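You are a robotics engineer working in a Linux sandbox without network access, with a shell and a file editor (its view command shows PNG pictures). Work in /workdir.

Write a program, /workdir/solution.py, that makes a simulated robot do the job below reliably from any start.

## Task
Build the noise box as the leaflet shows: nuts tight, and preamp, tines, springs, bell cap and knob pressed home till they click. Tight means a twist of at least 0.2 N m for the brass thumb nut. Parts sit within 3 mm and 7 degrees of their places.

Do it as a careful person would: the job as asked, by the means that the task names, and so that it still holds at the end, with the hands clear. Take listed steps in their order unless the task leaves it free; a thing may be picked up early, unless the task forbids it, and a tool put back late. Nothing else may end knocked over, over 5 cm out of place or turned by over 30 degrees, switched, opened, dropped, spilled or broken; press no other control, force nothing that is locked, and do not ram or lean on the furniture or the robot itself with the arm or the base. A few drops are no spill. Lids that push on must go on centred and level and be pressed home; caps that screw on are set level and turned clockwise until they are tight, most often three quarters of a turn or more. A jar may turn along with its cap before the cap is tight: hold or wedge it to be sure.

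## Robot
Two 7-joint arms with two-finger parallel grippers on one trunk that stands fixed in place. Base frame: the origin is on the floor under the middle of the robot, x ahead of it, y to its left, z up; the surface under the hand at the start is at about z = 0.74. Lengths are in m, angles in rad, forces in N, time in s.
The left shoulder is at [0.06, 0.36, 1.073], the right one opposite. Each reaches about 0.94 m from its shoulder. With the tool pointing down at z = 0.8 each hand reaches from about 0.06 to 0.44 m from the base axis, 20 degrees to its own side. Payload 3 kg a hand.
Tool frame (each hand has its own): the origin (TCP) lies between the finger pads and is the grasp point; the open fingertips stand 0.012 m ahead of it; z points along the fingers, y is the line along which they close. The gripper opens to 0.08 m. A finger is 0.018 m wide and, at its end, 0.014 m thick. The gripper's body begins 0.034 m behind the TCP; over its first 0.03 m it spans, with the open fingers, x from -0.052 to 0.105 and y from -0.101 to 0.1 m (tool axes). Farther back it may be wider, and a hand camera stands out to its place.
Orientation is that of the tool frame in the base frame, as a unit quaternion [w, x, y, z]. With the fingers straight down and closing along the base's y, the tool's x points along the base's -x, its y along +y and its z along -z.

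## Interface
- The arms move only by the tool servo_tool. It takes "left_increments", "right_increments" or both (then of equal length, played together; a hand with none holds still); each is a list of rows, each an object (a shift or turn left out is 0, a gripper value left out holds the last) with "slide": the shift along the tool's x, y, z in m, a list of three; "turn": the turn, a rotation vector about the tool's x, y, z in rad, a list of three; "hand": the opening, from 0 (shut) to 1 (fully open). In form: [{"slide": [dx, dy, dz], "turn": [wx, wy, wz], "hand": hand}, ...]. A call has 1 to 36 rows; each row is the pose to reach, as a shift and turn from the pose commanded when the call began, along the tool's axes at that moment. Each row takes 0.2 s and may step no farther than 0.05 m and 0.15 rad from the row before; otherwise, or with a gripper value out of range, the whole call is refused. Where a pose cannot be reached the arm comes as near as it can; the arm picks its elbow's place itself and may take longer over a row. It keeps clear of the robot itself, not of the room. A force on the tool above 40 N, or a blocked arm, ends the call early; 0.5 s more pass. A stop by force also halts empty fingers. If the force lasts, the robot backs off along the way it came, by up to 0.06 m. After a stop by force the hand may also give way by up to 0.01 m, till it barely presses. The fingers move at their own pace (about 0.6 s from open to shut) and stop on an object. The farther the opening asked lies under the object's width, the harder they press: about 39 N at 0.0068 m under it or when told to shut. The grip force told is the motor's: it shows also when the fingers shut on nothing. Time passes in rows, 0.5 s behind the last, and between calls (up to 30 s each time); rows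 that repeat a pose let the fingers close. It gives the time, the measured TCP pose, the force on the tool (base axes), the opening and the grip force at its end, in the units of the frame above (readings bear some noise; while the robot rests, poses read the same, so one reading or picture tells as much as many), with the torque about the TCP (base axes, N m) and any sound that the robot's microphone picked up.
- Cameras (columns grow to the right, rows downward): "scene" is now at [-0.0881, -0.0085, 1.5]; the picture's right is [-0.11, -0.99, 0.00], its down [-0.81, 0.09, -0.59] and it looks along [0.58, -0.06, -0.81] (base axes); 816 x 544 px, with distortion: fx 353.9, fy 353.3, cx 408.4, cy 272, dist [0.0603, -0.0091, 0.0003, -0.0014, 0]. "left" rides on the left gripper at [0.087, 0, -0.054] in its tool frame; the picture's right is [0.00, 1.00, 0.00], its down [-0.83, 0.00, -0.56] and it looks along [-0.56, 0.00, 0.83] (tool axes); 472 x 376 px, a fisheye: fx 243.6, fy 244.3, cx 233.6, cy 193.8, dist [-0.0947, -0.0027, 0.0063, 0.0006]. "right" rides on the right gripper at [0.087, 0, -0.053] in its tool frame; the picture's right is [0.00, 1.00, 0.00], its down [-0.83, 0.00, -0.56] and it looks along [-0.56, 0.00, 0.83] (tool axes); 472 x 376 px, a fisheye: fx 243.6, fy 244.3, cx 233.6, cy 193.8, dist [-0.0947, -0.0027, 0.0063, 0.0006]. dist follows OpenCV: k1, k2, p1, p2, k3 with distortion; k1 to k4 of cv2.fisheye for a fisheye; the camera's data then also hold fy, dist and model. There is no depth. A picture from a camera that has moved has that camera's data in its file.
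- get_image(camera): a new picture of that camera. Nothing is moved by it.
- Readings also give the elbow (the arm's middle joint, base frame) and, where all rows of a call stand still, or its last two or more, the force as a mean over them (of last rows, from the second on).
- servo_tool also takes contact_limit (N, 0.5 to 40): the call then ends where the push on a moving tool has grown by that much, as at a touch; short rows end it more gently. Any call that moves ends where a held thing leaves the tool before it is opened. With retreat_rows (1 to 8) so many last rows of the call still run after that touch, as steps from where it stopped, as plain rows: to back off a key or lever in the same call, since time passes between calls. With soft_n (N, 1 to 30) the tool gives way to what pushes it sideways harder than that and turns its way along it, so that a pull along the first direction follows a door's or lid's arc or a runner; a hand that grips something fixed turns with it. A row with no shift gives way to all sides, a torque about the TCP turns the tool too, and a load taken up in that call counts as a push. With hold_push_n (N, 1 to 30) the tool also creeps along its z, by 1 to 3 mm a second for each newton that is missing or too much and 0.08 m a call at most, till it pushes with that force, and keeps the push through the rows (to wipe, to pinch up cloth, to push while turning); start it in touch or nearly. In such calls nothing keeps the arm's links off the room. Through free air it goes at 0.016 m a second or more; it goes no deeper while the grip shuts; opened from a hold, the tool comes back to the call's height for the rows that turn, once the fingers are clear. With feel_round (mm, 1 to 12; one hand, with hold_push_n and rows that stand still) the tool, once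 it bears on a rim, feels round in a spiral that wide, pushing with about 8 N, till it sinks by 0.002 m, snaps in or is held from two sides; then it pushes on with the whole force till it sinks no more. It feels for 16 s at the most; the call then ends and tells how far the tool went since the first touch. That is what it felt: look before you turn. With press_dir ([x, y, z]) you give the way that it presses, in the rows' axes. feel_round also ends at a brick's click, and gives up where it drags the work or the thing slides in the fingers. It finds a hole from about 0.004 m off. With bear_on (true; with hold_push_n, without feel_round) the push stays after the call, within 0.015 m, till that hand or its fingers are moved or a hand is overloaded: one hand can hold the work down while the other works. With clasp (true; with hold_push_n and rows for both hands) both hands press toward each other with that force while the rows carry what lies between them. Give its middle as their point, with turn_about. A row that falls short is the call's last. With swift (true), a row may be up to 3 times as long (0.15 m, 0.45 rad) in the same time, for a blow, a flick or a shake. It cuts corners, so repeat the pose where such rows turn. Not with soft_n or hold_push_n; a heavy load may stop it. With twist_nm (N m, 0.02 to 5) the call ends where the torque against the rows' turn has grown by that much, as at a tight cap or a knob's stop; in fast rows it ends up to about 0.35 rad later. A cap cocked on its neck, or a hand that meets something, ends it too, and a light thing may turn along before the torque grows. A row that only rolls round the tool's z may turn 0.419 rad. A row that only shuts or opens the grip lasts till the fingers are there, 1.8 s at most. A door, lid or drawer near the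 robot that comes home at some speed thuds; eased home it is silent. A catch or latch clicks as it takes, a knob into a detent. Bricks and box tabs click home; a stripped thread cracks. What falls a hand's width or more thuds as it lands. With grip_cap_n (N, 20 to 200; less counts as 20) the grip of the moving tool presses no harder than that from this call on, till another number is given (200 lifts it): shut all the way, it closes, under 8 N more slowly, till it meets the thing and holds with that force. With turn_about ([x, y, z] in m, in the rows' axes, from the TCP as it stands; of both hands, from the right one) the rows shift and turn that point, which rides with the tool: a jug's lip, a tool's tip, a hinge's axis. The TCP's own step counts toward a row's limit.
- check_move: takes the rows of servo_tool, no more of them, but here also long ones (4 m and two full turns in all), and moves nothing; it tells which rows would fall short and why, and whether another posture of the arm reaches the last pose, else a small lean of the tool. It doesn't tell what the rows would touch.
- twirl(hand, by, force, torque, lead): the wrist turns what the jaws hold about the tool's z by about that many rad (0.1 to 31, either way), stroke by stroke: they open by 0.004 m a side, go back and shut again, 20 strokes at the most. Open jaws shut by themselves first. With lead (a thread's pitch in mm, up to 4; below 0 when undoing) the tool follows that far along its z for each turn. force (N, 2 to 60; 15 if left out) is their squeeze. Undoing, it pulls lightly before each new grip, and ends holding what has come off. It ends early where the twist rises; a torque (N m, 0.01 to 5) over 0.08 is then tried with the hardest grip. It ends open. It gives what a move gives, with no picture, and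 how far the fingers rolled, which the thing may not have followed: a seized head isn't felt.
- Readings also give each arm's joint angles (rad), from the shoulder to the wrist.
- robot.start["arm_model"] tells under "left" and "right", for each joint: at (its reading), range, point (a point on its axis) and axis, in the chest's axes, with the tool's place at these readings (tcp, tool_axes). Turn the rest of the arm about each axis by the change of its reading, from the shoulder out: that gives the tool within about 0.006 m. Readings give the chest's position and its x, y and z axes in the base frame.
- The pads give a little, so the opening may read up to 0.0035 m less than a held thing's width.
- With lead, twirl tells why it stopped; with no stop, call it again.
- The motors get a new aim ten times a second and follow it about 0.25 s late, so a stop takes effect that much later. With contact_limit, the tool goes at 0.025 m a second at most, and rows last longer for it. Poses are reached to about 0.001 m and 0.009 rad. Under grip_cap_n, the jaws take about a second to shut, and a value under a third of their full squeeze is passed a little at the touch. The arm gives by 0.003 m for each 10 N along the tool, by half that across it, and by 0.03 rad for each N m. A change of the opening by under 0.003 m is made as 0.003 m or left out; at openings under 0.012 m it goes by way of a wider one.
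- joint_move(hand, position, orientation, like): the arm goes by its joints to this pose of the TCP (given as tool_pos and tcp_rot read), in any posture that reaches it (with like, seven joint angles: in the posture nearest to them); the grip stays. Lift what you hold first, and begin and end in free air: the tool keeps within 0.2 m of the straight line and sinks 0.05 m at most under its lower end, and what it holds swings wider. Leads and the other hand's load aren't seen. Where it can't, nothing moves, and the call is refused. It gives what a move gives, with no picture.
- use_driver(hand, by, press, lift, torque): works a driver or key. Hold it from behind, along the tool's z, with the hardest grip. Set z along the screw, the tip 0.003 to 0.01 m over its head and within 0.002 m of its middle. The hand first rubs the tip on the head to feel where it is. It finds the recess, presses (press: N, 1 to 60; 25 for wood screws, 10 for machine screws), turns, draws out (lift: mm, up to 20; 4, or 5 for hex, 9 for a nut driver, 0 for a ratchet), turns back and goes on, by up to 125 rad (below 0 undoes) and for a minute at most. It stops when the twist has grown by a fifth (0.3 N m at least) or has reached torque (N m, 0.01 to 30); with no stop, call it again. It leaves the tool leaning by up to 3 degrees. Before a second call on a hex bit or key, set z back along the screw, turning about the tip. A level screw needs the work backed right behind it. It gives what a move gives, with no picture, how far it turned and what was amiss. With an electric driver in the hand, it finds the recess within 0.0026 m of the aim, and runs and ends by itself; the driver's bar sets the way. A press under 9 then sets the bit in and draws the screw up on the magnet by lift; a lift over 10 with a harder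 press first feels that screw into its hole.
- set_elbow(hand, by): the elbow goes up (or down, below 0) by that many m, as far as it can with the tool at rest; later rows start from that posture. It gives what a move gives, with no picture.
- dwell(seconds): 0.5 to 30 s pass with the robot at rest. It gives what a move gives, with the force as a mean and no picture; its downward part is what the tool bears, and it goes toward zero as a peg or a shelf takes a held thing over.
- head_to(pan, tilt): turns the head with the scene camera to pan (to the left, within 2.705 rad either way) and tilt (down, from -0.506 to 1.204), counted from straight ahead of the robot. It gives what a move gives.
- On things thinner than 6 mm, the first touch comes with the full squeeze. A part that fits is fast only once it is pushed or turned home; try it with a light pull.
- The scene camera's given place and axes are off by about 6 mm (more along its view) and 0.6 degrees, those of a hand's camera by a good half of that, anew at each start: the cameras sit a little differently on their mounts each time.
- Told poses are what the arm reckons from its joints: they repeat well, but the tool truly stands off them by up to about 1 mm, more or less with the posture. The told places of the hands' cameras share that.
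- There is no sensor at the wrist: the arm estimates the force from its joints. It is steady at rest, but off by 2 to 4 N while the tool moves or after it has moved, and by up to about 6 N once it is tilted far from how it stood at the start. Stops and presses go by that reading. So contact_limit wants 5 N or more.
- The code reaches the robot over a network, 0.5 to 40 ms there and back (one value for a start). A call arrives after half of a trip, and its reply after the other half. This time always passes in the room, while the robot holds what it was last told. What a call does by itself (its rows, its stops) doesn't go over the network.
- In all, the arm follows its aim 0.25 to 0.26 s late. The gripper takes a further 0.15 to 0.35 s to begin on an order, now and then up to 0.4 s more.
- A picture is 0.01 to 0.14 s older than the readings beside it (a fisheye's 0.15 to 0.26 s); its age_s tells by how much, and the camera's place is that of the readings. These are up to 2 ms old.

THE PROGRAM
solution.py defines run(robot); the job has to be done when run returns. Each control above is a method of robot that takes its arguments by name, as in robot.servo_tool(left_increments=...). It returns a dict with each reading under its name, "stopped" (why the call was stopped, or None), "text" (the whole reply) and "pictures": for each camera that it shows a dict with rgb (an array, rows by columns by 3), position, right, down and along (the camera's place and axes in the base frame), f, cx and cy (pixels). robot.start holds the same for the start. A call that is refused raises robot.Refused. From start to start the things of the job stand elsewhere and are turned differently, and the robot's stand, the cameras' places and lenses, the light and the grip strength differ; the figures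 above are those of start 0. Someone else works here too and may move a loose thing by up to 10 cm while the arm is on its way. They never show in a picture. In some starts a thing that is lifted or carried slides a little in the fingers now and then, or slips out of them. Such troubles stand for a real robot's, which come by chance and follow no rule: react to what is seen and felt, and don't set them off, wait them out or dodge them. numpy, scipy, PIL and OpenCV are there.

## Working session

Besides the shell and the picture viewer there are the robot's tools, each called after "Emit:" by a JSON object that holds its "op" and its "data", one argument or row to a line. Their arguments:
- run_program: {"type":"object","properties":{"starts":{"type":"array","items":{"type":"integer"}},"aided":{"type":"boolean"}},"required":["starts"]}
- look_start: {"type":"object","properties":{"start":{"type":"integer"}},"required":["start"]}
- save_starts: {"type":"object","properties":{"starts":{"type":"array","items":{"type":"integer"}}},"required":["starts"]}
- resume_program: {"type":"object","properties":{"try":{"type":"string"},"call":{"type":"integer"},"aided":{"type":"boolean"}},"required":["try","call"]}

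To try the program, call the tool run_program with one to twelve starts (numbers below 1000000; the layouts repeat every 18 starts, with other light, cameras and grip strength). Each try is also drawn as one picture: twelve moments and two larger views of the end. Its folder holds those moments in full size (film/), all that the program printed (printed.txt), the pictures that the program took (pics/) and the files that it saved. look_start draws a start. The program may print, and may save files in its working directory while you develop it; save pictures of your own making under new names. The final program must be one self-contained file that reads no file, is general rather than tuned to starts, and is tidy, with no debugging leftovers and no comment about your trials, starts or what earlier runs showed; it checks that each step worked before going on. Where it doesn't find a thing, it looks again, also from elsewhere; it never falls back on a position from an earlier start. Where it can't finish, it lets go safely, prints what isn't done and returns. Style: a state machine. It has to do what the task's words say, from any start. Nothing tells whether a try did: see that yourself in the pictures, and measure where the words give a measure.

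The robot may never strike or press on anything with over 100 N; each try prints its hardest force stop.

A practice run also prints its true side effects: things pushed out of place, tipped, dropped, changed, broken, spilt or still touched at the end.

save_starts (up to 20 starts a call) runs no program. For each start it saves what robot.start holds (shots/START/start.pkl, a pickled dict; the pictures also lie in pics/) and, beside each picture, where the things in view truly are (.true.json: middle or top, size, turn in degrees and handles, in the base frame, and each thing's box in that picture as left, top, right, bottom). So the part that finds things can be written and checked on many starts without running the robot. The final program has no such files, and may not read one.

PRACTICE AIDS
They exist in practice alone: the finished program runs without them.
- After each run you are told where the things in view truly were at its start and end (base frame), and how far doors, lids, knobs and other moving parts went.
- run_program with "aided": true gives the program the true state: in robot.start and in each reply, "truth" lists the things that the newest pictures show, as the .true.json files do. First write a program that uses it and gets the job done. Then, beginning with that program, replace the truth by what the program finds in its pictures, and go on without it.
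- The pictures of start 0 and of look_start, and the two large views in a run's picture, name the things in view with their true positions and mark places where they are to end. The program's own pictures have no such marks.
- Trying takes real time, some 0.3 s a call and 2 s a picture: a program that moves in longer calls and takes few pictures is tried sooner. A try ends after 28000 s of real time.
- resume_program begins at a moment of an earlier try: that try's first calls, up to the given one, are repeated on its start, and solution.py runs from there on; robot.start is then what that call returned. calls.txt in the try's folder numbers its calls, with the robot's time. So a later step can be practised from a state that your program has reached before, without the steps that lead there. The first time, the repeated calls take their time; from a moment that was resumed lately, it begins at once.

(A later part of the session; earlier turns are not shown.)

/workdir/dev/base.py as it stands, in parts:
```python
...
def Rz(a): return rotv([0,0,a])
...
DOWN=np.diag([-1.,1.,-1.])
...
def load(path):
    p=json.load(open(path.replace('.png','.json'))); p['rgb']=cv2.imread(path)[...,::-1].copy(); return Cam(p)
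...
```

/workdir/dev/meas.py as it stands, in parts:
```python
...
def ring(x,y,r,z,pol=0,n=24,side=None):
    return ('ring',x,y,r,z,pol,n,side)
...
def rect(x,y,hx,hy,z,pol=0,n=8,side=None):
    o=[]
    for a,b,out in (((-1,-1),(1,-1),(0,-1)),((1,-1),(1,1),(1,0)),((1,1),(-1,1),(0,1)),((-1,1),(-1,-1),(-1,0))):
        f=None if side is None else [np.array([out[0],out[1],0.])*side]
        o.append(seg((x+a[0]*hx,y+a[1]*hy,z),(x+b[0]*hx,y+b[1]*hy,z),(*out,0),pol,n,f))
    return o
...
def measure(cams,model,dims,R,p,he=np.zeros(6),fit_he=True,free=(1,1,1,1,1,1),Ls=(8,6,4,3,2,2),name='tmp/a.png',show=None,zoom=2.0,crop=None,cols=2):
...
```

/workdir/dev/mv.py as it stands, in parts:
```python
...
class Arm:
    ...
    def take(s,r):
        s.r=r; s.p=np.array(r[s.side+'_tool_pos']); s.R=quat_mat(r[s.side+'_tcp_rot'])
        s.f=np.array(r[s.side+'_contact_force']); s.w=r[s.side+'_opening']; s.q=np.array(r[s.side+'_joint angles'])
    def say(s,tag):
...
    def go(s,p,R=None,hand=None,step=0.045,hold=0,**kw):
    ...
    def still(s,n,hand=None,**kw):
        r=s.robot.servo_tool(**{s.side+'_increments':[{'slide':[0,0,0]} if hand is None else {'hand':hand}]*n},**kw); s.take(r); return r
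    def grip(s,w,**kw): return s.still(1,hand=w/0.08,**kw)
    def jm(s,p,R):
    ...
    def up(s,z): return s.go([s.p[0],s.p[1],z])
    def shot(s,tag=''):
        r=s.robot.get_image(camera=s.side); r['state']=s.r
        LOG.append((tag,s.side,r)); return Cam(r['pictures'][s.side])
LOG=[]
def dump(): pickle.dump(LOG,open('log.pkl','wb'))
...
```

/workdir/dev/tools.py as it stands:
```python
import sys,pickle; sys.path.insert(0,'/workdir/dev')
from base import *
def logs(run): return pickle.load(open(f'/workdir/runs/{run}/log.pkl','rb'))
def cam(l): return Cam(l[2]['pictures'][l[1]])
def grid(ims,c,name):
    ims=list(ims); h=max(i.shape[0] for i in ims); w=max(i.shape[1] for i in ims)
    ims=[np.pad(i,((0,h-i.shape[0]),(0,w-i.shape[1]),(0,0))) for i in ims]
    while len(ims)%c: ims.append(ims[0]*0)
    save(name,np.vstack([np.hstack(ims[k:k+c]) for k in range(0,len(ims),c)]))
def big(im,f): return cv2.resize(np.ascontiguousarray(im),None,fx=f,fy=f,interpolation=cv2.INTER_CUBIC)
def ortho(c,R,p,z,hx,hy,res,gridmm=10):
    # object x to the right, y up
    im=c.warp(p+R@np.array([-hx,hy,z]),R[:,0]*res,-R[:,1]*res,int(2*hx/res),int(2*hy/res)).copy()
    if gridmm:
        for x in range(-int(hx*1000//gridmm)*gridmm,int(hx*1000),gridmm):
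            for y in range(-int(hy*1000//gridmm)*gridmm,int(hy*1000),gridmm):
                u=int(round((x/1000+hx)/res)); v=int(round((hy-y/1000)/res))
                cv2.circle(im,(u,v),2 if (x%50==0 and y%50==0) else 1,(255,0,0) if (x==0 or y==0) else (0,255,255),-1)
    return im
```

```bash
cd /workdir; grep -vE "^(jm|left_|right_)" runs/007*/printed.txt | cut -c1-400 | head -42; tail -22 runs/007*/calls.txt | tr '\n' ';'
```

```text
down t 6.3 p [ 0.2803 -0.0344  0.7697] f [0.1 0.  1. ] tq [0.01, -0.07, 0.07] w 0.05 g 0.0 |  
shut t 7.7 p [ 0.2803 -0.0344  0.7695] f [-0.5  0.2  0.9] tq [0.02, -0.13, 0.07] w 0.0291 g 39.0 |  
over t 18.4 p [ 0.4783 -0.083   0.7896] f [-0.6 -1.  -1.8] tq [0.24, -0.14, -0.03] w 0.0291 g 38.9 |  
  want [ 0.4789 -0.083   0.778 ]
touch t 20.2 p [ 0.479  -0.0827  0.7838] f [ 1.3 -2.1  0.5] tq [0.35, 0.09, 0.02] w 0.0291 g 38.8 | row 6 (left hand): the force on the tool changed by as much as was asked 
feel t 22.6 p [ 0.4793 -0.0817  0.7796] f [-0.7 -2.7  1.3] tq [0.41, -0.13, 0.07] w 0.0291 g 38.7 | row 4 (left hand): it sank and bears again, or is held from two sides {'the left tool went since the first touch': [0.0004, 0.001, -0.0041], 'heard': 'snap'}
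0.001, 1.0, 0.0]
left joints allow a turn about the tool's z of: [1.92, -5.061]
the left tool went since the first touch: [0.0004, 0.001, -0.0041]
chest position: [0.0002, -0.0001, 1.0731]
chest axes: [[1.0, 0.0, -0.0001], [0.0, 1.0, 0.0], [0.0001, 0.0, 1.0]]
head pan, tilt: [-0.11, 0.944]
heard: snap
stopped in row 4 (left hand): it sank and bears again, or is held from two sides; the commanded pose is now the measured one
push t 24.4 p [ 0.4794 -0.0818  0.7796] f [-9.3  7.2 29.2] tq [0.59, 0.04, 0.07] w 0.0291 g 38.6 |  
short 0.0130 t 26.9 p [ 0.479  -0.081   0.8264] f [ 0.9 -1.3  1.1] tq [0.23, 0.02, -0.06] w 0.0401 g 0.1 |  
  truth [([0.479, -0.082, 0.769], -89.0, 0)]
case push t 32.3 p [ 0.4772 -0.0392  0.7895] f [-0.2 -9.4  0.7] tq [0.24, -0.21, 0.16] w 0.0 g 29.3 |  
short 0.0053 t 33.0 p [ 0.4796 -0.05    0.7879] f [ 0.  -0.4  0.6] tq [0.3, 0.06, -0.03] w 0.0 g 29.9 |  
down t 42.4 p [0.5227 0.1423 0.7752] f [-0.7 -0.6 -1.8] tq [0.18, -0.05, -0.01] w 0.032 g 0.0 |  
shut t 43.5 p [0.5228 0.1423 0.7753] f [-0.3 -0.8 -1.3] tq [0.27, -0.06, -0.06] w 0.0179 g 39.4 |  
  truth [([0.525, 0.152, 1.02], 161.0, 3)]
over t 54.2 p [ 0.4897 -0.14    0.84  ] f [ 0.6 -0.8 -3.9] tq [0.25, -0.01, 0.05] w 0.0179 g 38.6 |  
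  want [ 0.4897 -0.1399  0.8095]
  truth [([0.48, -0.14, 0.84], -89.0, 0)]
touch t 55.8 p [ 0.4897 -0.1398  0.834 ] f [-1.  -0.8 -1.8] tq [0.11, -0.28, 0.1] w 0.0179 g 39.0 | row 5 (left hand): the force on the tool changed by as much as was asked 
feel t 61.2 p [ 0.4908 -0.137   0.8165] f [ 0.3 -2.  -1. ] tq [0.25, -0.05, 0.01] w 0.0179 g 38.9 | row 4 (left hand): it sank and bears again, or is held from two sides {'the left tool went since the first touch': [0.0007, 0.003, -0.017]}
touch t 62.6 p [ 0.4903 -0.1372  0.811 ] f [-0.6  3.6 -0.7] tq [-0.1, -0.14, 0.1] w 0.0179 g 38.6 | row 5 (left hand): the force on the tool changed by as much as was asked 
  truth [([0.48, -0.137, 0.81], -89.0, 0)]
short 0.1223 t 80.1 p [ 0.2851 -0.2037  0.9158] f [ 0.3  0.6 -0.2] tq [0.12, -0.02, 0.18] w 0.05 g 0.1 |  {'right hand out of reach, approached as far as the arm can': "row 2 (row 2: the arm would meet the robot's body; short by 0.011 m and 0.0 rad)"}
short 0.1523 t 80.8 p [ 0.285  -0.2037  0.9158] f [ 0.2  0.4 -0.2] tq [0.14, -0.02, 0.19] w 0.05 g 0.1 |  {'right hand out of reach, approached as far as the arm can': "row 1 (row 1: the arm would meet the robot's body; short by 0.013 m and 0.0 rad)"}
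short 0.1523 t 81.6 p [ 0.285  -0.2037  0.9158] f [ 0.2  0.6 -0.1] tq [0.13, -0.03, 0.18] w 0.05 g 0.2 |  {'right hand out of reach, approached as far as the arm can': "row 1 (row 1: the arm would meet the robot's body; short by 0.038 m and 0.0 rad)"}
down t 81.6 p [ 0.285  -0.2037  0.9158] f [ 0.2  0.6 -0.1] tq [0.13, -0.03, 0.18] w 0.05 g 0.2 |  {'right hand out of reach, approached as far as the arm can': "row 1 (row 1: the arm would meet the robot's body; short by 0.038 m and 0.0 rad)"}
shut t 83.1 p [ 0.285  -0.2037  0.9158] f [ 0.3  0.5 -0.3] tq [0.13, -0.04, 0.18] w 0.0 g 29.8 |  
short 0.1223 t 83.8 p [ 0.285  -0.2037  0.9158] f [ 0.4  0.6 -0.1] tq [0.13, -0.02, 0.18] w 0.0 g 29.8 |  {'right hand out of reach, approached as far as the arm can': "row 1 (row 1: the arm would meet the robot's body; short by 0.014 m and 0.0 rad)"}
over t 92.0 p [ 0.4285 -0.2435  0.8364] f [-0.1  0.7 -1.2] tq [0.01, -0.1, 0.03] w 0.0 g 30.1 |  
  want [ 0.4282 -0.2438  0.808 ]
touch t 94.4 p [ 0.4282 -0.2434  0.8239] f [ 0.7  0.9 -1.1] tq [-0.16, 0.11, 0.08] w 0.0 g 30.2 | row 9 (right hand): the force on the tool changed by as much as was asked 
feel t 99.5 p [ 0.4291 -0.243   0.8241] f [ 0.3 -0.8 -1.4] tq [0.04, -0.01, 0.02] w 0.0095 g 2.9 | row 4 (right hand): the force on the tool passed its limit at 40 N (the readings are from after the stop) {'the right tool went since the first touch': [0.0008, 0.0005, 0.0003]}
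  truth [([0.285, -0.204, 0.756], -92.0, 0), ([0.622, -0.058, 0.747], 118.0, 0), ([0.289, -0.411, 0.756], 64.0, 0), ([0.312, -0.364, 0.756], -102.0, 0)]
twirl t 101.5 p [ 0.4288 -0.2423  0.8242] f [ 0.8 -0.3 -2. ] tq [0.2, -0.01, 0.19] w 0.0 g 0.1 | e shut, and hold nothing {'fingers rolled': 0.0, 'strokes': 0}
  truth [([0.285, -0.204, 0.756], -92.0, 0), ([0.622, -0.058, 0.747], 118.0, 0), ([0.289, -0.411, 0.756], 64.0, 0), ([0.312, -0.364, 0.756], -102.0, 0)]
45 71.3 s joint_move;46 72.0 s servo_tool;47 78.0 s joint_move;48 80.1 s servo_tool;49 80.8 s servo_tool;50 81.6 s servo_tool;51 83.1 s servo_tool;52 83.8 s servo_tool;53 85.0 s servo_tool;54 89.8 s joint_move;55 91.3 s servo_tool;56 92.0 s servo_tool;57 92.1 s get_image;58 94.4 s servo_tool;59 99.5 s servo_tool;60 99.5 s get_image;61 101.5 s twirl;62 101.6 s get_image;63 103.6 s twirl;64 103.6 s get_image;65 105.7 s twirl;66 105.7 s get_image;
```

```bash
cd /workdir
cat > tmp/m3.py <<'E'
import sys; sys.path.insert(0,'/workdir/dev')
from meas import *
M=logs('007_start0'); print([(i,l[0]) for i,l in enumerate(M)])
hr=pickle.load(open('tmp/case.pkl','rb'))[0]
def m(d):
    return rect(0,0,118,68,0,1,n=12)+[ring(48,-40,6,0,-1)]+rect(0,10.1,80,9,17.8,-1,n=12,side=-1)+[ring((k-2.5)*26,10.1,2.8,17.8,-1,n=12) for k in range(6)]+[ring((k-2.5)*26,-5.5,4.8,0,0,n=12) for k in range(6)],[(0,10,80,9,0,16),(-40,-39,6,0,25)]
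measure([cam(M[i]) for i in (5,)],m,{},Rz(np.radians(-89)),np.array([0.48,-0.137,0.7935]),hr,fit_he=False,name='tmp/c.png')
grid([big(cam(M[i]).rgb[::-1,::-1],1.3) for i in (0,1,2,4,5,6)],3,'tmp/a.png')
print(M[5][2]['state']['right_joint angles'])
E
python3 tmp/m3.py
cat > dev/x5.py <<'E'
def truth(name):
    r=LOG[-1][2]; print('  truth',[(t['centre'],t['yaw'],t['tilt']) for t in r['truth'] if name in t['name'] and abs(t['centre'][0]-.48)<.08 and abs(t['centre'][1]+.14)<.13])
def run(robot):
  global START
  print(list(robot.start)); 
  try:
    L=Arm(robot,'left'); Rr=Arm(robot,'right')
    CR=Rz(np.radians(-89.0)); CP=np.array([0.4801,-0.1372,0.7935])
    def C(*v): return CP+CR@np.array(v)*1e-3
    def pick(A,p,R,w):
        A.up(0.98); A.jm([p[0],p[1],0.98],R); A.go(p-R[:,2]*0.03,R,hand=w/0.08); A.go(p,R,step=0.015); A.go(p,R); A.say('down'); A.grip(0); A.say('shut'); A.go(p+[0,0,0.03],R,step=0.015); A.up(1.02)
    def over(A,p,R,h):
        A.jm([p[0],p[1],1.02],R); A.go(p+[0,0,h],R); A.go(p+[0,0,h],R); A.say('over'); print('  want',p.round(4))
    R=Rz(1.57)@DOWN; pick(Rr,np.array([0.622,-0.058,0.7545]),R,0.04)
    R=DOWN; p=C(103,-53,14.5); over(Rr,p,R,0.028); Rr.shot('nut over')
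    Rr.go(p,R,step=0.002,contact_limit=7); Rr.say('touch')
    Rr.still(4,hold_push_n=8,feel_round=2); Rr.say('feel'); Rr.shot('nut felt'); truth('nut')
    for k in range(3):
        r=robot.twirl(hand='right',by=12,lead=1.0,torque=0.3); Rr.take(r); Rr.say('twirl'); print(r['text'][-330:]); Rr.shot('nut twirl'); truth('nut')
    pick(Rr,np.array([0.465,-0.383,0.801]),DOWN,0.035)
    p=C(-48,48,1.5+52); over(Rr,p,DOWN,0.018); Rr.shot('spring over')
    Rr.go(p-[0,0,0.003],DOWN,step=0.002,contact_limit=7); Rr.say('touch')
    Rr.still(4,hold_push_n=20,feel_round=3); Rr.say('feel'); Rr.shot('spring felt'); truth('spring')
    Rr.still(5,hold_push_n=30); Rr.say('push'); Rr.grip(0.03); Rr.up(0.9); Rr.shot('spring in'); truth('spring')
    pick(Rr,np.array([0.547,-0.43,0.860]),DOWN,0.03)
    R=Rz(1.57)@DOWN; p=C(-65,10,3+108); over(Rr,p,R,0.022); Rr.shot('tine over')
    Rr.go(p-[0,0,0.003],R,step=0.002,contact_limit=7); Rr.say('touch')
    Rr.still(4,hold_push_n=20,feel_round=3); Rr.say('feel'); Rr.shot('tine felt'); truth('tine')
    Rr.still(5,hold_push_n=30); Rr.say('push'); Rr.grip(0.03); Rr.up(0.96); Rr.shot('tine in'); truth('tine')
  finally: dump()
E
python3 -c "
import pickle
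s=pickle.load(open('shots/0/start.pkl','rb')); print('START=',{k:s[k] for k in ('arm_model','chest position','chest axes')})" > dev/start0.py
cat dev/base.py dev/start0.py dev/kin.py dev/mv.py dev/x5.py > solution.py
```

```text
[(0, 'preamp over'), (1, 'preamp in'), (2, 'board held'), (3, 'board over'), (4, 'board on'), (5, 'nut over'), (6, 'nut felt'), (7, 'nut twirl'), (8, 'nut twirl'), (9, 'nut twirl')]
n 113 med 0.118 he [-0.93  2.96  2.48 -0.01  0.53 -0.3 ]
pos [ 0.479  -0.1382  0.7946] rot [-8.887e+01 -1.900e-01 -5.000e-02]
{}
[0.279, 0.061, 0.024, 2.77, -0.007, 0.307, -0.288]
```

View /workdir/tmp/a.png

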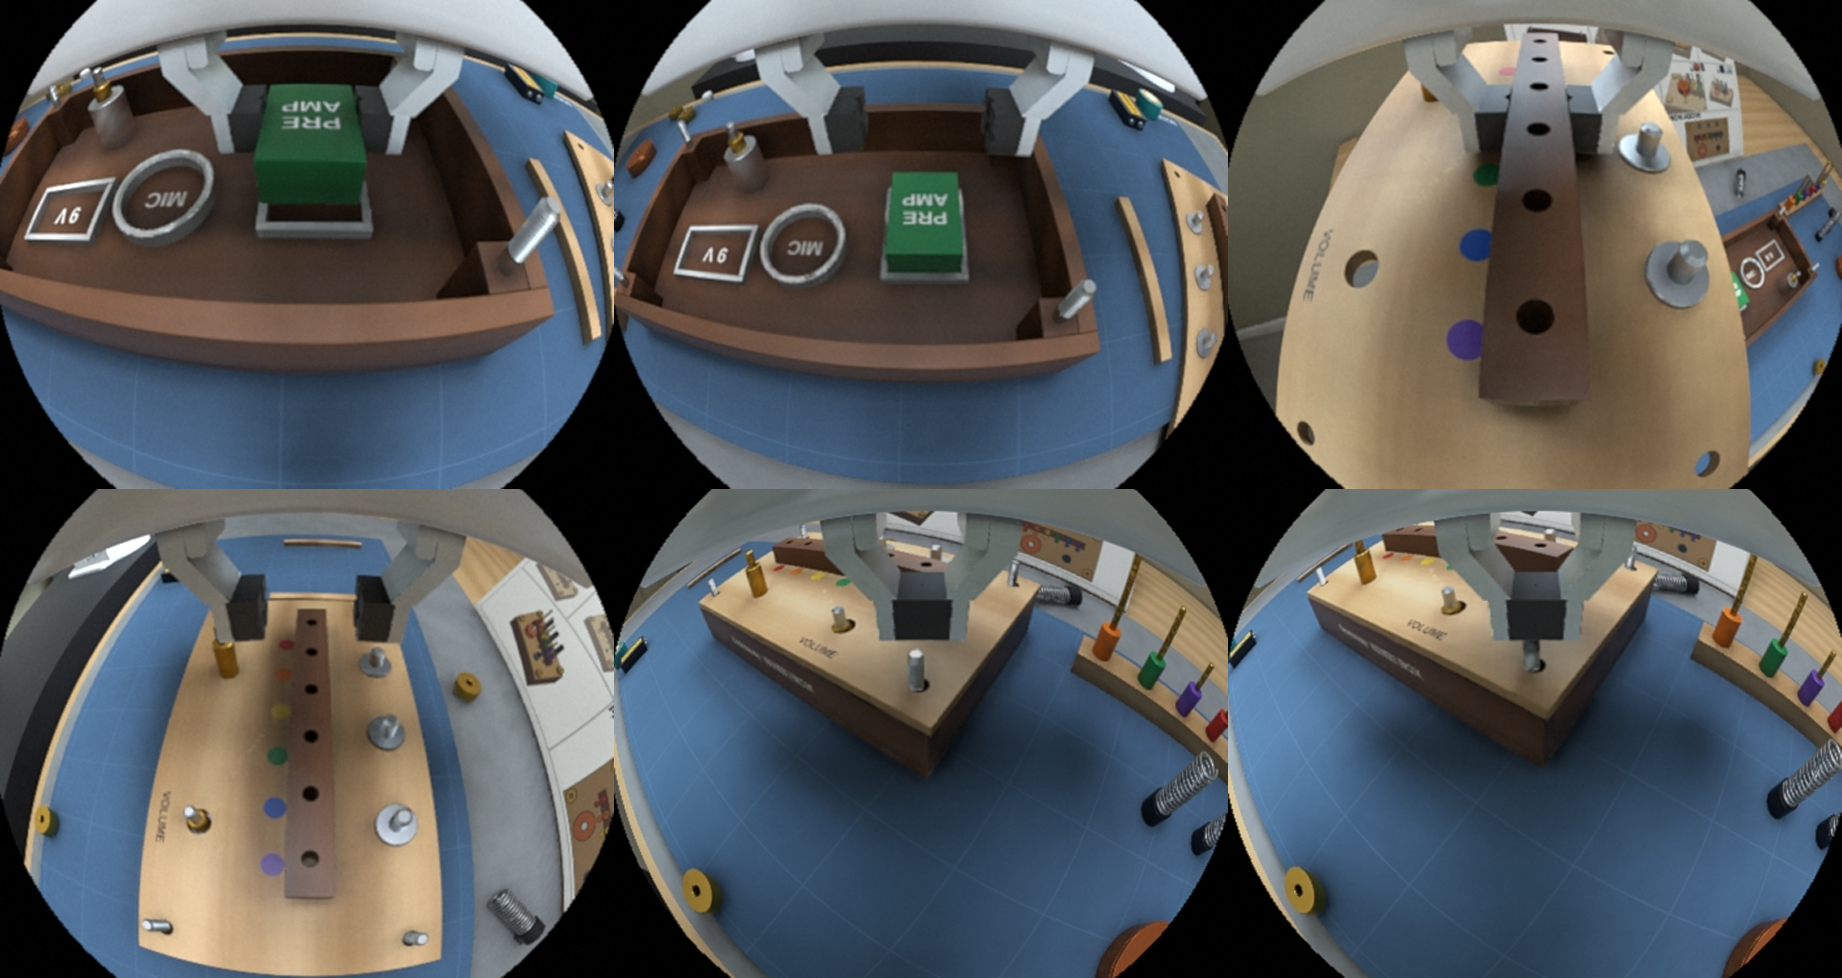

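```bash
cd /workdir; ls; ls dev runs; wc -l dev/*.py
```

```text
dev
pics
runs
shots
solution.py
start0
tmp
dev:
base.py
kin.py
meas.py
mv.py
start0.py
tools.py
x1.py
x2.py
x3.py
x4.py
x5.py

runs:
002_start1
003_start0
004_start0
005_start0
006_start0
007_start0
   58 dev/base.py
   68 dev/kin.py
   91 dev/meas.py
   54 dev/mv.py
    1 dev/start0.py
   19 dev/tools.py
   13 dev/x1.py
   35 dev/x2.py
   30 dev/x3.py
   37 dev/x4.py
   30 dev/x5.py
  436 total
```

```bash
cd /workdir; cat dev/base.py dev/kin.py dev/mv.py dev/x5.py
```

```text
import math, pickle, json
import numpy as np
import cv2
from scipy.spatial.transform import Rotation as Rot

def unit(v):
    v=np.asarray(v,float); return v/np.linalg.norm(v)
def quat_mat(q): return Rot.from_quat([q[1],q[2],q[3],q[0]]).as_matrix()
def mat_quat(R):
    x,y,z,w=Rot.from_matrix(R).as_quat(); return [float(w),float(x),float(y),float(z)]
def rotv(v): return Rot.from_rotvec(v).as_matrix()
def Rz(a): return rotv([0,0,a])
def Ry(a): return rotv([0,a,0])
def Rx(a): return rotv([a,0,0])
DOWN=np.diag([-1.,1.,-1.])
class Cam:
    def __init__(s,p):
        s.rgb=p.get('rgb'); s.pos=np.array(p['position'],float)
        R=np.array([p['right'],p['down'],p['along']],float).T
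        u,_,vt=np.linalg.svd(R); s.R=u@vt
        s.fx=p['f']; s.fy=p.get('fy',p['f']); s.cx=p['cx']; s.cy=p['cy']; s.dist=np.array(p['dist'],float); s.fish=p['model']=='fisheye'
    def project(s,P):
        P=np.asarray(P,float); c=(P-s.pos)@s.R
        x,y,z=c[...,0],c[...,1],c[...,2]; k=s.dist
        if s.fish:
            r=np.hypot(x,y)+1e-12; t=np.arctan2(r,z); t2=t*t
            d=t*(1+t2*(k[0]+t2*(k[1]+t2*(k[2]+t2*k[3]))))/r
            u,v=x*d,y*d
        else:
            z=np.maximum(z,1e-3); x,y=x/z,y/z; r2=x*x+y*y; g=1+r2*(k[0]+r2*(k[1]+r2*k[4]))
            u=x*g+2*k[2]*x*y+k[3]*(r2+2*x*x); v=y*g+k[2]*(r2+2*y*y)+2*k[3]*x*y
        return np.stack([u*s.fx+s.cx,v*s.fy+s.cy],-1)
    def rays(s,uv):
        uv=np.asarray(uv,float); u=(uv[...,0]-s.cx)/s.fx; v=(uv[...,1]-s.cy)/s.fy; k=s.dist
        if s.fish:
            d=np.hypot(u,v)+1e-12; t=d.copy()
            for _ in range(12):
                t2=t*t; t=d/(1+t2*(k[0]+t2*(k[1]+t2*(k[2]+t2*k[3]))))
            c=np.stack([np.sin(t)*u/d,np.sin(t)*v/d,np.cos(t)],-1)
        else:
            x,y=u.copy(),v.copy()
            for _ in range(12):
                r2=x*x+y*y; g=1+r2*(k[0]+r2*(k[1]+r2*k[4]))
                x,y=(u-2*k[2]*x*y-k[3]*(r2+2*x*x))/g,(v-k[2]*(r2+2*y*y)-2*k[3]*x*y)/g
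            c=np.stack([x,y,np.ones_like(x)],-1); c/=np.linalg.norm(c,axis=-1,keepdims=True)
        return c@s.R.T
    def at_z(s,uv,z):
        d=s.rays(uv); return s.pos+d*((z-s.pos[2])/d[...,2])[...,None]
    def warp(s,origin,du,dv,w,h):
        j,i=np.meshgrid(np.arange(w),np.arange(h))
        P=np.asarray(origin)+j[...,None]*np.asarray(du)+i[...,None]*np.asarray(dv)
        uv=s.project(P).astype(np.float32)
        return cv2.remap(s.rgb,uv[...,0],uv[...,1],cv2.INTER_CUBIC)
    def top(s,cx,cy,z,hx,hy,res):
        return s.warp([cx+hx,cy+hy,z],[0,-res,0],[-res,0,0],int(2*hy/res),int(2*hx/res))
def load(path):
    p=json.load(open(path.replace('.png','.json'))); p['rgb']=cv2.imread(path)[...,::-1].copy(); return Cam(p)
def save(name,rgb): cv2.imwrite(name,np.ascontiguousarray(rgb[...,::-1]))
class Kinematics:
    """Forward and inverse kinematics of one arm, for many poses at once."""

    def __init__(self, start, side):
        model = start["arm_model"][side]
        chest, axes = np.array(start["chest position"]), np.array(start["chest axes"]).T
        self.at = np.array(model["at"])
        self.low, self.high = np.array(model["range"]).T
        self.points = np.array(model["point"]) @ axes.T + chest
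        self.axes = unit(np.array(model["axis"]) @ axes.T)
        self.tcp = axes @ model["tcp"] + chest
        self.tool = nearest_rotation(axes @ np.array(model["tool_axes"]).T)
        self.shoulder = self.points[1]
        self.rest = np.array([0.0, 0.2, 0.0, 2.0, 0.0, 0.9, (self.low[6] + self.high[6]) / 2])

    def forward(self, q):
        """Tool place and axes, with every joint's point and axis."""
        R, t = np.tile(np.eye(3), (len(q), 1, 1)), np.zeros((len(q), 3))
        points, axes = [], []
        for point, axis, angle in zip(self.points, self.axes, (q - self.at).T):
            points.append(R @ point + t)
            axes.append(R @ axis)
            R = R @ rotation(angle[:, None] * axis)
            t = points[-1] - R @ point
        return R @ self.tcp + t, R @ self.tool, np.stack(points, 1), np.stack(axes, 1)

    def strain(self, q):
        """How awkward postures are, and the gradient of that."""
        weight = np.array([0.0, 0.0, 0.25, 0.0, 0.1, 0.0, 0.03])
        low = self.low + [0.4, 0.3, 0.4, 1.0, 0.4, 0.3, 0.7]
        high = self.high - [0.4, 0.3, 0.4, 0.25, 0.4, 0.3, 0.7]
        over = np.maximum(q - high, 0) - np.maximum(low - q, 0)
        steep = np.array([6.0, 8.0, 6.0, 14.0, 6.0, 8.0, 4.0])
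        off = q - self.rest
        return (weight * off ** 2 + steep * over ** 2).sum(1), 2 * (weight * off + steep * over)

    def solve(self, p, R, q, relax=True, steps=36):
        """Postures near the seeds q for the poses, and whether each reaches its pose."""
        q = q.copy()
        low, high = self.low + [0.1, 0.1, 0.1, 0.6, 0.1, 0.1, 0.12], self.high - 0.06
        for step in range(steps + 1):
            tcp, tool, points, axes = self.forward(q)
            error = np.hstack([p - tcp, 0.3 * rotation_vector(R @ tool.transpose(0, 2, 1))])
            if step == steps:
                break
            J = np.concatenate([np.cross(axes, tcp[:, None] - points), 0.3 * axes], 2)
            inverse = J @ np.linalg.inv(J.transpose(0, 2, 1) @ J + 2e-4 * np.eye(6))
            pull = np.zeros_like(q)
            if relax and step < steps - 6:
                pull = np.clip(-0.12 * self.strain(q)[1], -0.2, 0.2)
            error -= np.einsum("njk,nj->nk", J, pull)
            move = pull + np.einsum("njk,nk->nj", inverse, error)
            move /= np.maximum(1, np.abs(move).max(1) / 0.5)[:, None]
            q = np.clip(q + move, low, high)
        return q, np.linalg.norm(error, axis=1) < 0.001

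    def seeds(self, p, R, swivel):
        """Rough postures for the poses, with the elbow swung aside by swivel."""
        q = np.tile(self.rest, (len(p), 1))
        bearing = np.arctan2(p[:, 1] - self.shoulder[1], p[:, 0] - self.shoulder[0])
        q[:, 0] = bearing * np.sign(self.axes[0, 2]) - swivel
        q[:, 1] += 0.5 * abs(swivel)
        q[:, 2] = swivel
        _, tool, _, axes = self.forward(q)
        across = np.cross(axes[:, 6], tool[:, :, 1])
        roll = np.arctan2((R[:, :, 1] * across).sum(1), (R[:, :, 1] * tool[:, :, 1]).sum(1))
        q[:, 6] = np.clip(q[:, 6] + roll, self.low[6], self.high[6])
        return q
def unit(v):
    v=np.asarray(v,float); return v/np.maximum(np.linalg.norm(v,axis=-1,keepdims=True),1e-12)
def nearest_rotation(M):
    u,_,vt=np.linalg.svd(M); return u@vt
def rotation(v): return Rot.from_rotvec(v).as_matrix()
def rotation_vector(R): return Rot.from_matrix(R).as_rotvec()
class Arm:
    def __init__(s,robot,side):
        s.robot=robot; s.side=side; s.take(robot.start); s.kin=Kinematics(START,side) if 'arm_model' not in robot.start else Kinematics(robot.start,side)
    def take(s,r):
        s.r=r; s.p=np.array(r[s.side+'_tool_pos']); s.R=quat_mat(r[s.side+'_tcp_rot'])
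        s.f=np.array(r[s.side+'_contact_force']); s.w=r[s.side+'_opening']; s.q=np.array(r[s.side+'_joint angles'])
    def say(s,tag):
        r=s.r; keys=[k for k in r if not k.startswith(('left_','right_','chest','head','stop')) and k not in('text','clock','truth','pictures','stopped') and 'joints allow' not in k]
        print(tag,'t',r['clock'],'p',s.p.round(4),'f',s.f,'tq',r[s.side+'_torque'],'w',s.w,'g',r[s.side+'_gripper_force'],'|',(r['stopped'] or '').split(';')[0][11:],{k:r[k] for k in keys} or '')
    def go(s,p,R=None,hand=None,step=0.045,hold=0,**kw):
        p=np.array(p,float); R=s.R if R is None else R
        while True:
            dp=s.R.T@(p-s.p); dw=Rot.from_matrix(s.R.T@R).as_rotvec()
            n=max(1,math.ceil(max(np.linalg.norm(dp)/step,np.linalg.norm(dw)/0.14)))
            m=min(n,36-hold)
            rows=[{'slide':list(dp*(i+1)/n),'turn':list(dw*(i+1)/n)} for i in range(m)]
            rows+=[dict(rows[-1]) for _ in range(hold)]
            if hand is not None:
                for r in rows: r['hand']=hand
            r=s.robot.servo_tool(**{s.side+'_increments':rows},**kw)
            s.take(r)
            if r['stopped']: return r
            if m==n:
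                e=np.linalg.norm(p-s.p)
                if e>0.003 and not kw: s.say('short %.4f'%e)
                return r
    def still(s,n,hand=None,**kw):
        r=s.robot.servo_tool(**{s.side+'_increments':[{'slide':[0,0,0]} if hand is None else {'hand':hand}]*n},**kw); s.take(r); return r
    def grip(s,w,**kw): return s.still(1,hand=w/0.08,**kw)
    def jm(s,p,R):
        sw=[0,.7,-.7,1.4,-1.4]; P=np.array([p],float)
        q0=np.vstack([s.kin.seeds(P,R[None],k) for k in sw]+[s.q])
        q,ok=s.kin.solve(np.tile(P,(6,1)),np.tile(R,(6,1,1)),q0)
        c=s.kin.strain(q)[0]+1e3*~ok; i=np.argmin(c); t=s.r['clock']; dq=abs(q[i]-s.q).max()
        if not ok[i]: print('no ik',p)
        try: r=s.robot.joint_move(hand=s.side,position=list(map(float,p)),orientation=mat_quat(R),like=list(map(float,q[i])))
        except s.robot.Refused as e: print('refused',p,e); return False
        s.take(r); print('jm',s.side,'dt %.1f dq %.1f'%(r['clock']-t,dq),'err',((s.p-p)*1e3).round(1),(rotation_vector(s.R@R.T)*1e3).round(0),'qerr %.2f'%abs(s.q-q[i]).max(),'c %.2f'%c[i],r['stopped'] or ''); return True
    def up(s,z): return s.go([s.p[0],s.p[1],z])
    def shot(s,tag=''):
        r=s.robot.get_image(camera=s.side); r['state']=s.r
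        LOG.append((tag,s.side,r)); return Cam(r['pictures'][s.side])
LOG=[]
def dump(): pickle.dump(LOG,open('log.pkl','wb'))
EYE=np.array([0.087,0,-0.054]); AIM=np.array([-0.56,0,0.83])
def view(target,yaw,pitch,d,roll=0):
    R=Rz(yaw)@Rx(roll)@Ry(-pitch)@DOWN
    return np.array(target)-R@(EYE+AIM*d),R
def truth(name):
    r=LOG[-1][2]; print('  truth',[(t['centre'],t['yaw'],t['tilt']) for t in r['truth'] if name in t['name'] and abs(t['centre'][0]-.48)<.08 and abs(t['centre'][1]+.14)<.13])
def run(robot):
  global START
  print(list(robot.start)); 
  try:
    L=Arm(robot,'left'); Rr=Arm(robot,'right')
    CR=Rz(np.radians(-89.0)); CP=np.array([0.4801,-0.1372,0.7935])
    def C(*v): return CP+CR@np.array(v)*1e-3
    def pick(A,p,R,w):
        A.up(0.98); A.jm([p[0],p[1],0.98],R); A.go(p-R[:,2]*0.03,R,hand=w/0.08); A.go(p,R,step=0.015); A.go(p,R); A.say('down'); A.grip(0); A.say('shut'); A.go(p+[0,0,0.03],R,step=0.015); A.up(1.02)
    def over(A,p,R,h):
        A.jm([p[0],p[1],1.02],R); A.go(p+[0,0,h],R); A.go(p+[0,0,h],R); A.say('over'); print('  want',p.round(4))
    R=Rz(1.57)@DOWN; pick(Rr,np.array([0.622,-0.058,0.7545]),R,0.04)
    R=DOWN; p=C(103,-53,14.5); over(Rr,p,R,0.028); Rr.shot('nut over')
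    Rr.go(p,R,step=0.002,contact_limit=7); Rr.say('touch')
    Rr.still(4,hold_push_n=8,feel_round=2); Rr.say('feel'); Rr.shot('nut felt'); truth('nut')
    for k in range(3):
        r=robot.twirl(hand='right',by=12,lead=1.0,torque=0.3); Rr.take(r); Rr.say('twirl'); print(r['text'][-330:]); Rr.shot('nut twirl'); truth('nut')
    pick(Rr,np.array([0.465,-0.383,0.801]),DOWN,0.035)
    p=C(-48,48,1.5+52); over(Rr,p,DOWN,0.018); Rr.shot('spring over')
    Rr.go(p-[0,0,0.003],DOWN,step=0.002,contact_limit=7); Rr.say('touch')
    Rr.still(4,hold_push_n=20,feel_round=3); Rr.say('feel'); Rr.shot('spring felt'); truth('spring')
    Rr.still(5,hold_push_n=30); Rr.say('push'); Rr.grip(0.03); Rr.up(0.9); Rr.shot('spring in'); truth('spring')
    pick(Rr,np.array([0.547,-0.43,0.860]),DOWN,0.03)
    R=Rz(1.57)@DOWN; p=C(-65,10,3+108); over(Rr,p,R,0.022); Rr.shot('tine over')
    Rr.go(p-[0,0,0.003],R,step=0.002,contact_limit=7); Rr.say('touch')
    Rr.still(4,hold_push_n=20,feel_round=3); Rr.say('feel'); Rr.shot('tine felt'); truth('tine')
    Rr.still(5,hold_push_n=30); Rr.say('push'); Rr.grip(0.03); Rr.up(0.96); Rr.shot('tine in'); truth('tine')
  finally: dump()
```

Emit:
{"op": "resume_program", "data": {
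  "try": "007_start0",
  "call": 46,
  "aided": true
}}

```text
start 0: the program ran to its end; ended at 323 s after 59 calls; force stops 2, the hardest at 50 N; side effects: none; picture: runs/008_start0/film.png
truly, at the start (base frame, m): teal microphone puck middle [0.29, 0.179, 0.761], turned 25.0 degrees; block battery middle [0.318, 0.125, 0.757], turned -5.0 degrees; soundboard middle [0.526, 0.152, 0.776], turned 161.0 degrees; copper bell middle [0.376, -0.413, 0.758], turned 14.0 degrees; green preamp block middle [0.28, -0.034, 0.758], turned 116.0 degrees; brass thumb nut middle [0.285, -0.204, 0.756], turned -92.0 degrees; brass thumb nut middle [0.622, -0.058, 0.747], turned 118.0 degrees; brass thumb nut middle [0.289, -0.411, 0.756], turned 64.0 degrees; brass thumb nut middle [0.312, -0.364, 0.756], turned -102.0 degrees; coil spring middle [0.633, -0.252, 0.75], turned 131.0 degrees; coil spring middle [0.465, -0.383, 0.778], turned -89.0 degrees; coil spring middle [0.465, -0.441, 0.778], turned -89.0 degrees; red tine middle [0.547, -0.43, 0.809], turned -95.0 degrees; orange tine middle [0.547, -0.31, 0.804], turned -92.0 degrees; yellow tine middle [0.547, -0.51, 0.799], turned -89.0 degrees; green tine middle [0.547, -0.35, 0.794], turned -94.0 degrees
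truly, at the end (base frame, m): teal microphone puck middle [0.29, 0.179, 0.761], turned 25.0 degrees; block battery middle [0.318, 0.125, 0.757], turned -5.0 degrees; soundboard middle [0.476, -0.137, 0.81], turned -90.0 degrees; copper bell middle [0.376, -0.413, 0.758], turned 14.0 degrees; green preamp block middle [0.476, -0.08, 0.769], turned -91.0 degrees; brass thumb nut middle [0.285, -0.204, 0.756], turned -92.0 degrees; brass thumb nut middle [0.617, -0.058, 0.747], turned 117.0 degrees; brass thumb nut middle [0.289, -0.411, 0.756], turned 64.0 degrees; brass thumb nut middle [0.312, -0.364, 0.756], turned -102.0 degrees; coil spring middle [0.633, -0.252, 0.75], turned 131.0 degrees; coil spring middle [0.524, -0.089, 0.827], turned -89.0 degrees; coil spring middle [0.465, -0.441, 0.778], turned -89.0 degrees; red tine middle [0.492, -0.074, 0.87], turned -6.0 degrees; orange tine middle [0.547, -0.31, 0.804], turned -92.0 degrees; yellow tine middle [0.547, -0.51, 0.799], turned -89.0 degrees; green tine middle [0.547, -0.35, 0.794], turned -94.0 degrees
 far: 2, the hardest at 50 N
fingers rolled: 2.461
strokes: 5
stopped: it turns too hard, or the strokes slip, at about 0.18 N m
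  truth []
jm right dt 1.9 dq 0.7 err [ 0.4  0.  -0.2] [4. 0. 0.] qerr 0.00 c 0.02 
down t 268.2 p [ 0.4656 -0.3838  0.8005] f [-0.4 -0.7 -2.4] tq [0.17, -0.19, 0.12] w 0.0354 g 0.0 |  
shut t 269.3 p [ 0.4654 -0.3835  0.8005] f [-0.2 -0.7 -2.1] tq [0.16, -0.18, 0.03] w 0.0168 g 38.6 |  
jm right dt 2.5 dq 0.6 err [-0.2 -0.7 -0.2] [ 2. -2.  0.] qerr 0.07 c 0.05 
over t 277.3 p [ 0.5272 -0.0884  0.8652] f [-0.9 -1.2 -2.2] tq [0.21, -0.21, -0.07] w 0.0168 g 39.1 |  
  want [ 0.5273 -0.0884  0.847 ]
touch t 279.0 p [ 0.5274 -0.0879  0.8595] f [-0.6 -0.7 -1.1] tq [0.1, -0.04, -0.1] w 0.0168 g 38.8 | row 6 (right hand): the force on the tool changed by as much as was asked 
feel t 283.2 p [ 0.5247 -0.09    0.8485] f [ 1.2 -0.6 -0.6] tq [0.36, -0.09, 0.16] w 0.0168 g 38.9 | row 4 (right hand): it sank and bears again, or is held from two sides {'the right tool went since the first touch': [-0.0029, -0.0022, -0.0109], 'heard': 'snap'}
  truth [([0.524, -0.089, 0.827], -89.0, 0)]
push t 284.7 p [ 0.5252 -0.0896  0.8483] f [-6.6 -8.  28.6] tq [0.36, -0.01, 0.08] w 0.0168 g 39.2 |  
short 0.0139 t 287.7 p [ 0.5259 -0.0902  0.8861] f [ 1.1 -0.5 -1.8] tq [0.17, 0.0, 0.04] w 0.0299 g 0.2 |  
  truth [([0.524, -0.089, 0.827], -89.0, 0)]
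jm right dt 1.9 dq 0.7 err [0.3 0.6 0.9] [2. 0. 2.] qerr 0.01 c 0.01 
down t 293.5 p [ 0.5471 -0.4307  0.8604] f [ 1.1  0.  -1. ] tq [0.29, 0.15, 0.1] w 0.0299 g 0.1 |  
shut t 294.6 p [ 0.5471 -0.4306  0.8605] f [ 0.8  0.3 -1. ] tq [0.23, 0.15, 0.07] w 0.0041 g 39.1 |  
jm right dt 2.0 dq 0.8 err [0.  0.6 0. ] [-4.  4. -1.] qerr 0.32 c 0.00 
over t 300.5 p [ 0.4897 -0.073   0.9267] f [-0.5  0.1 -1.2] tq [0.19, -0.13, 0.26] w 0.0041 g 39.2 |  
  want [ 0.489  -0.072   0.9045]
touch t 302.1 p [ 0.4892 -0.0726  0.9215] f [-0.3  0.  -0.2] tq [0.13, -0.18, 0.04] w 0.0041 g 39.1 | row 6 (right hand): the force on the tool changed by as much as was asked 
feel t 319.3 p [ 0.4894 -0.0752  0.9216] f [ 1.1 -0.2  7.3] tq [0.5, 0.01, 0.05] w 0.0041 g 39.5 |  {'the right tool went since the first touch': [-0.0001, -0.0029, 0.0001]}
  truth [([0.49, -0.074, 0.87], -7.0, 1)]
push t 320.8 p [ 0.4909 -0.074   0.9214] f [-1.4 -2.7 30.2] tq [0.33, 0.22, 0.28] w 0.0043 g 38.5 |  
short 0.0154 t 323.3 p [ 0.4886 -0.0756  0.945 ] f [ 0.9 -0.9 -0.2] tq [0.3, -0.01, 0.07] w 0.0303 g 0.0 |  
  truth [([0.492, -0.074, 0.87], -6.0, 0)]
```

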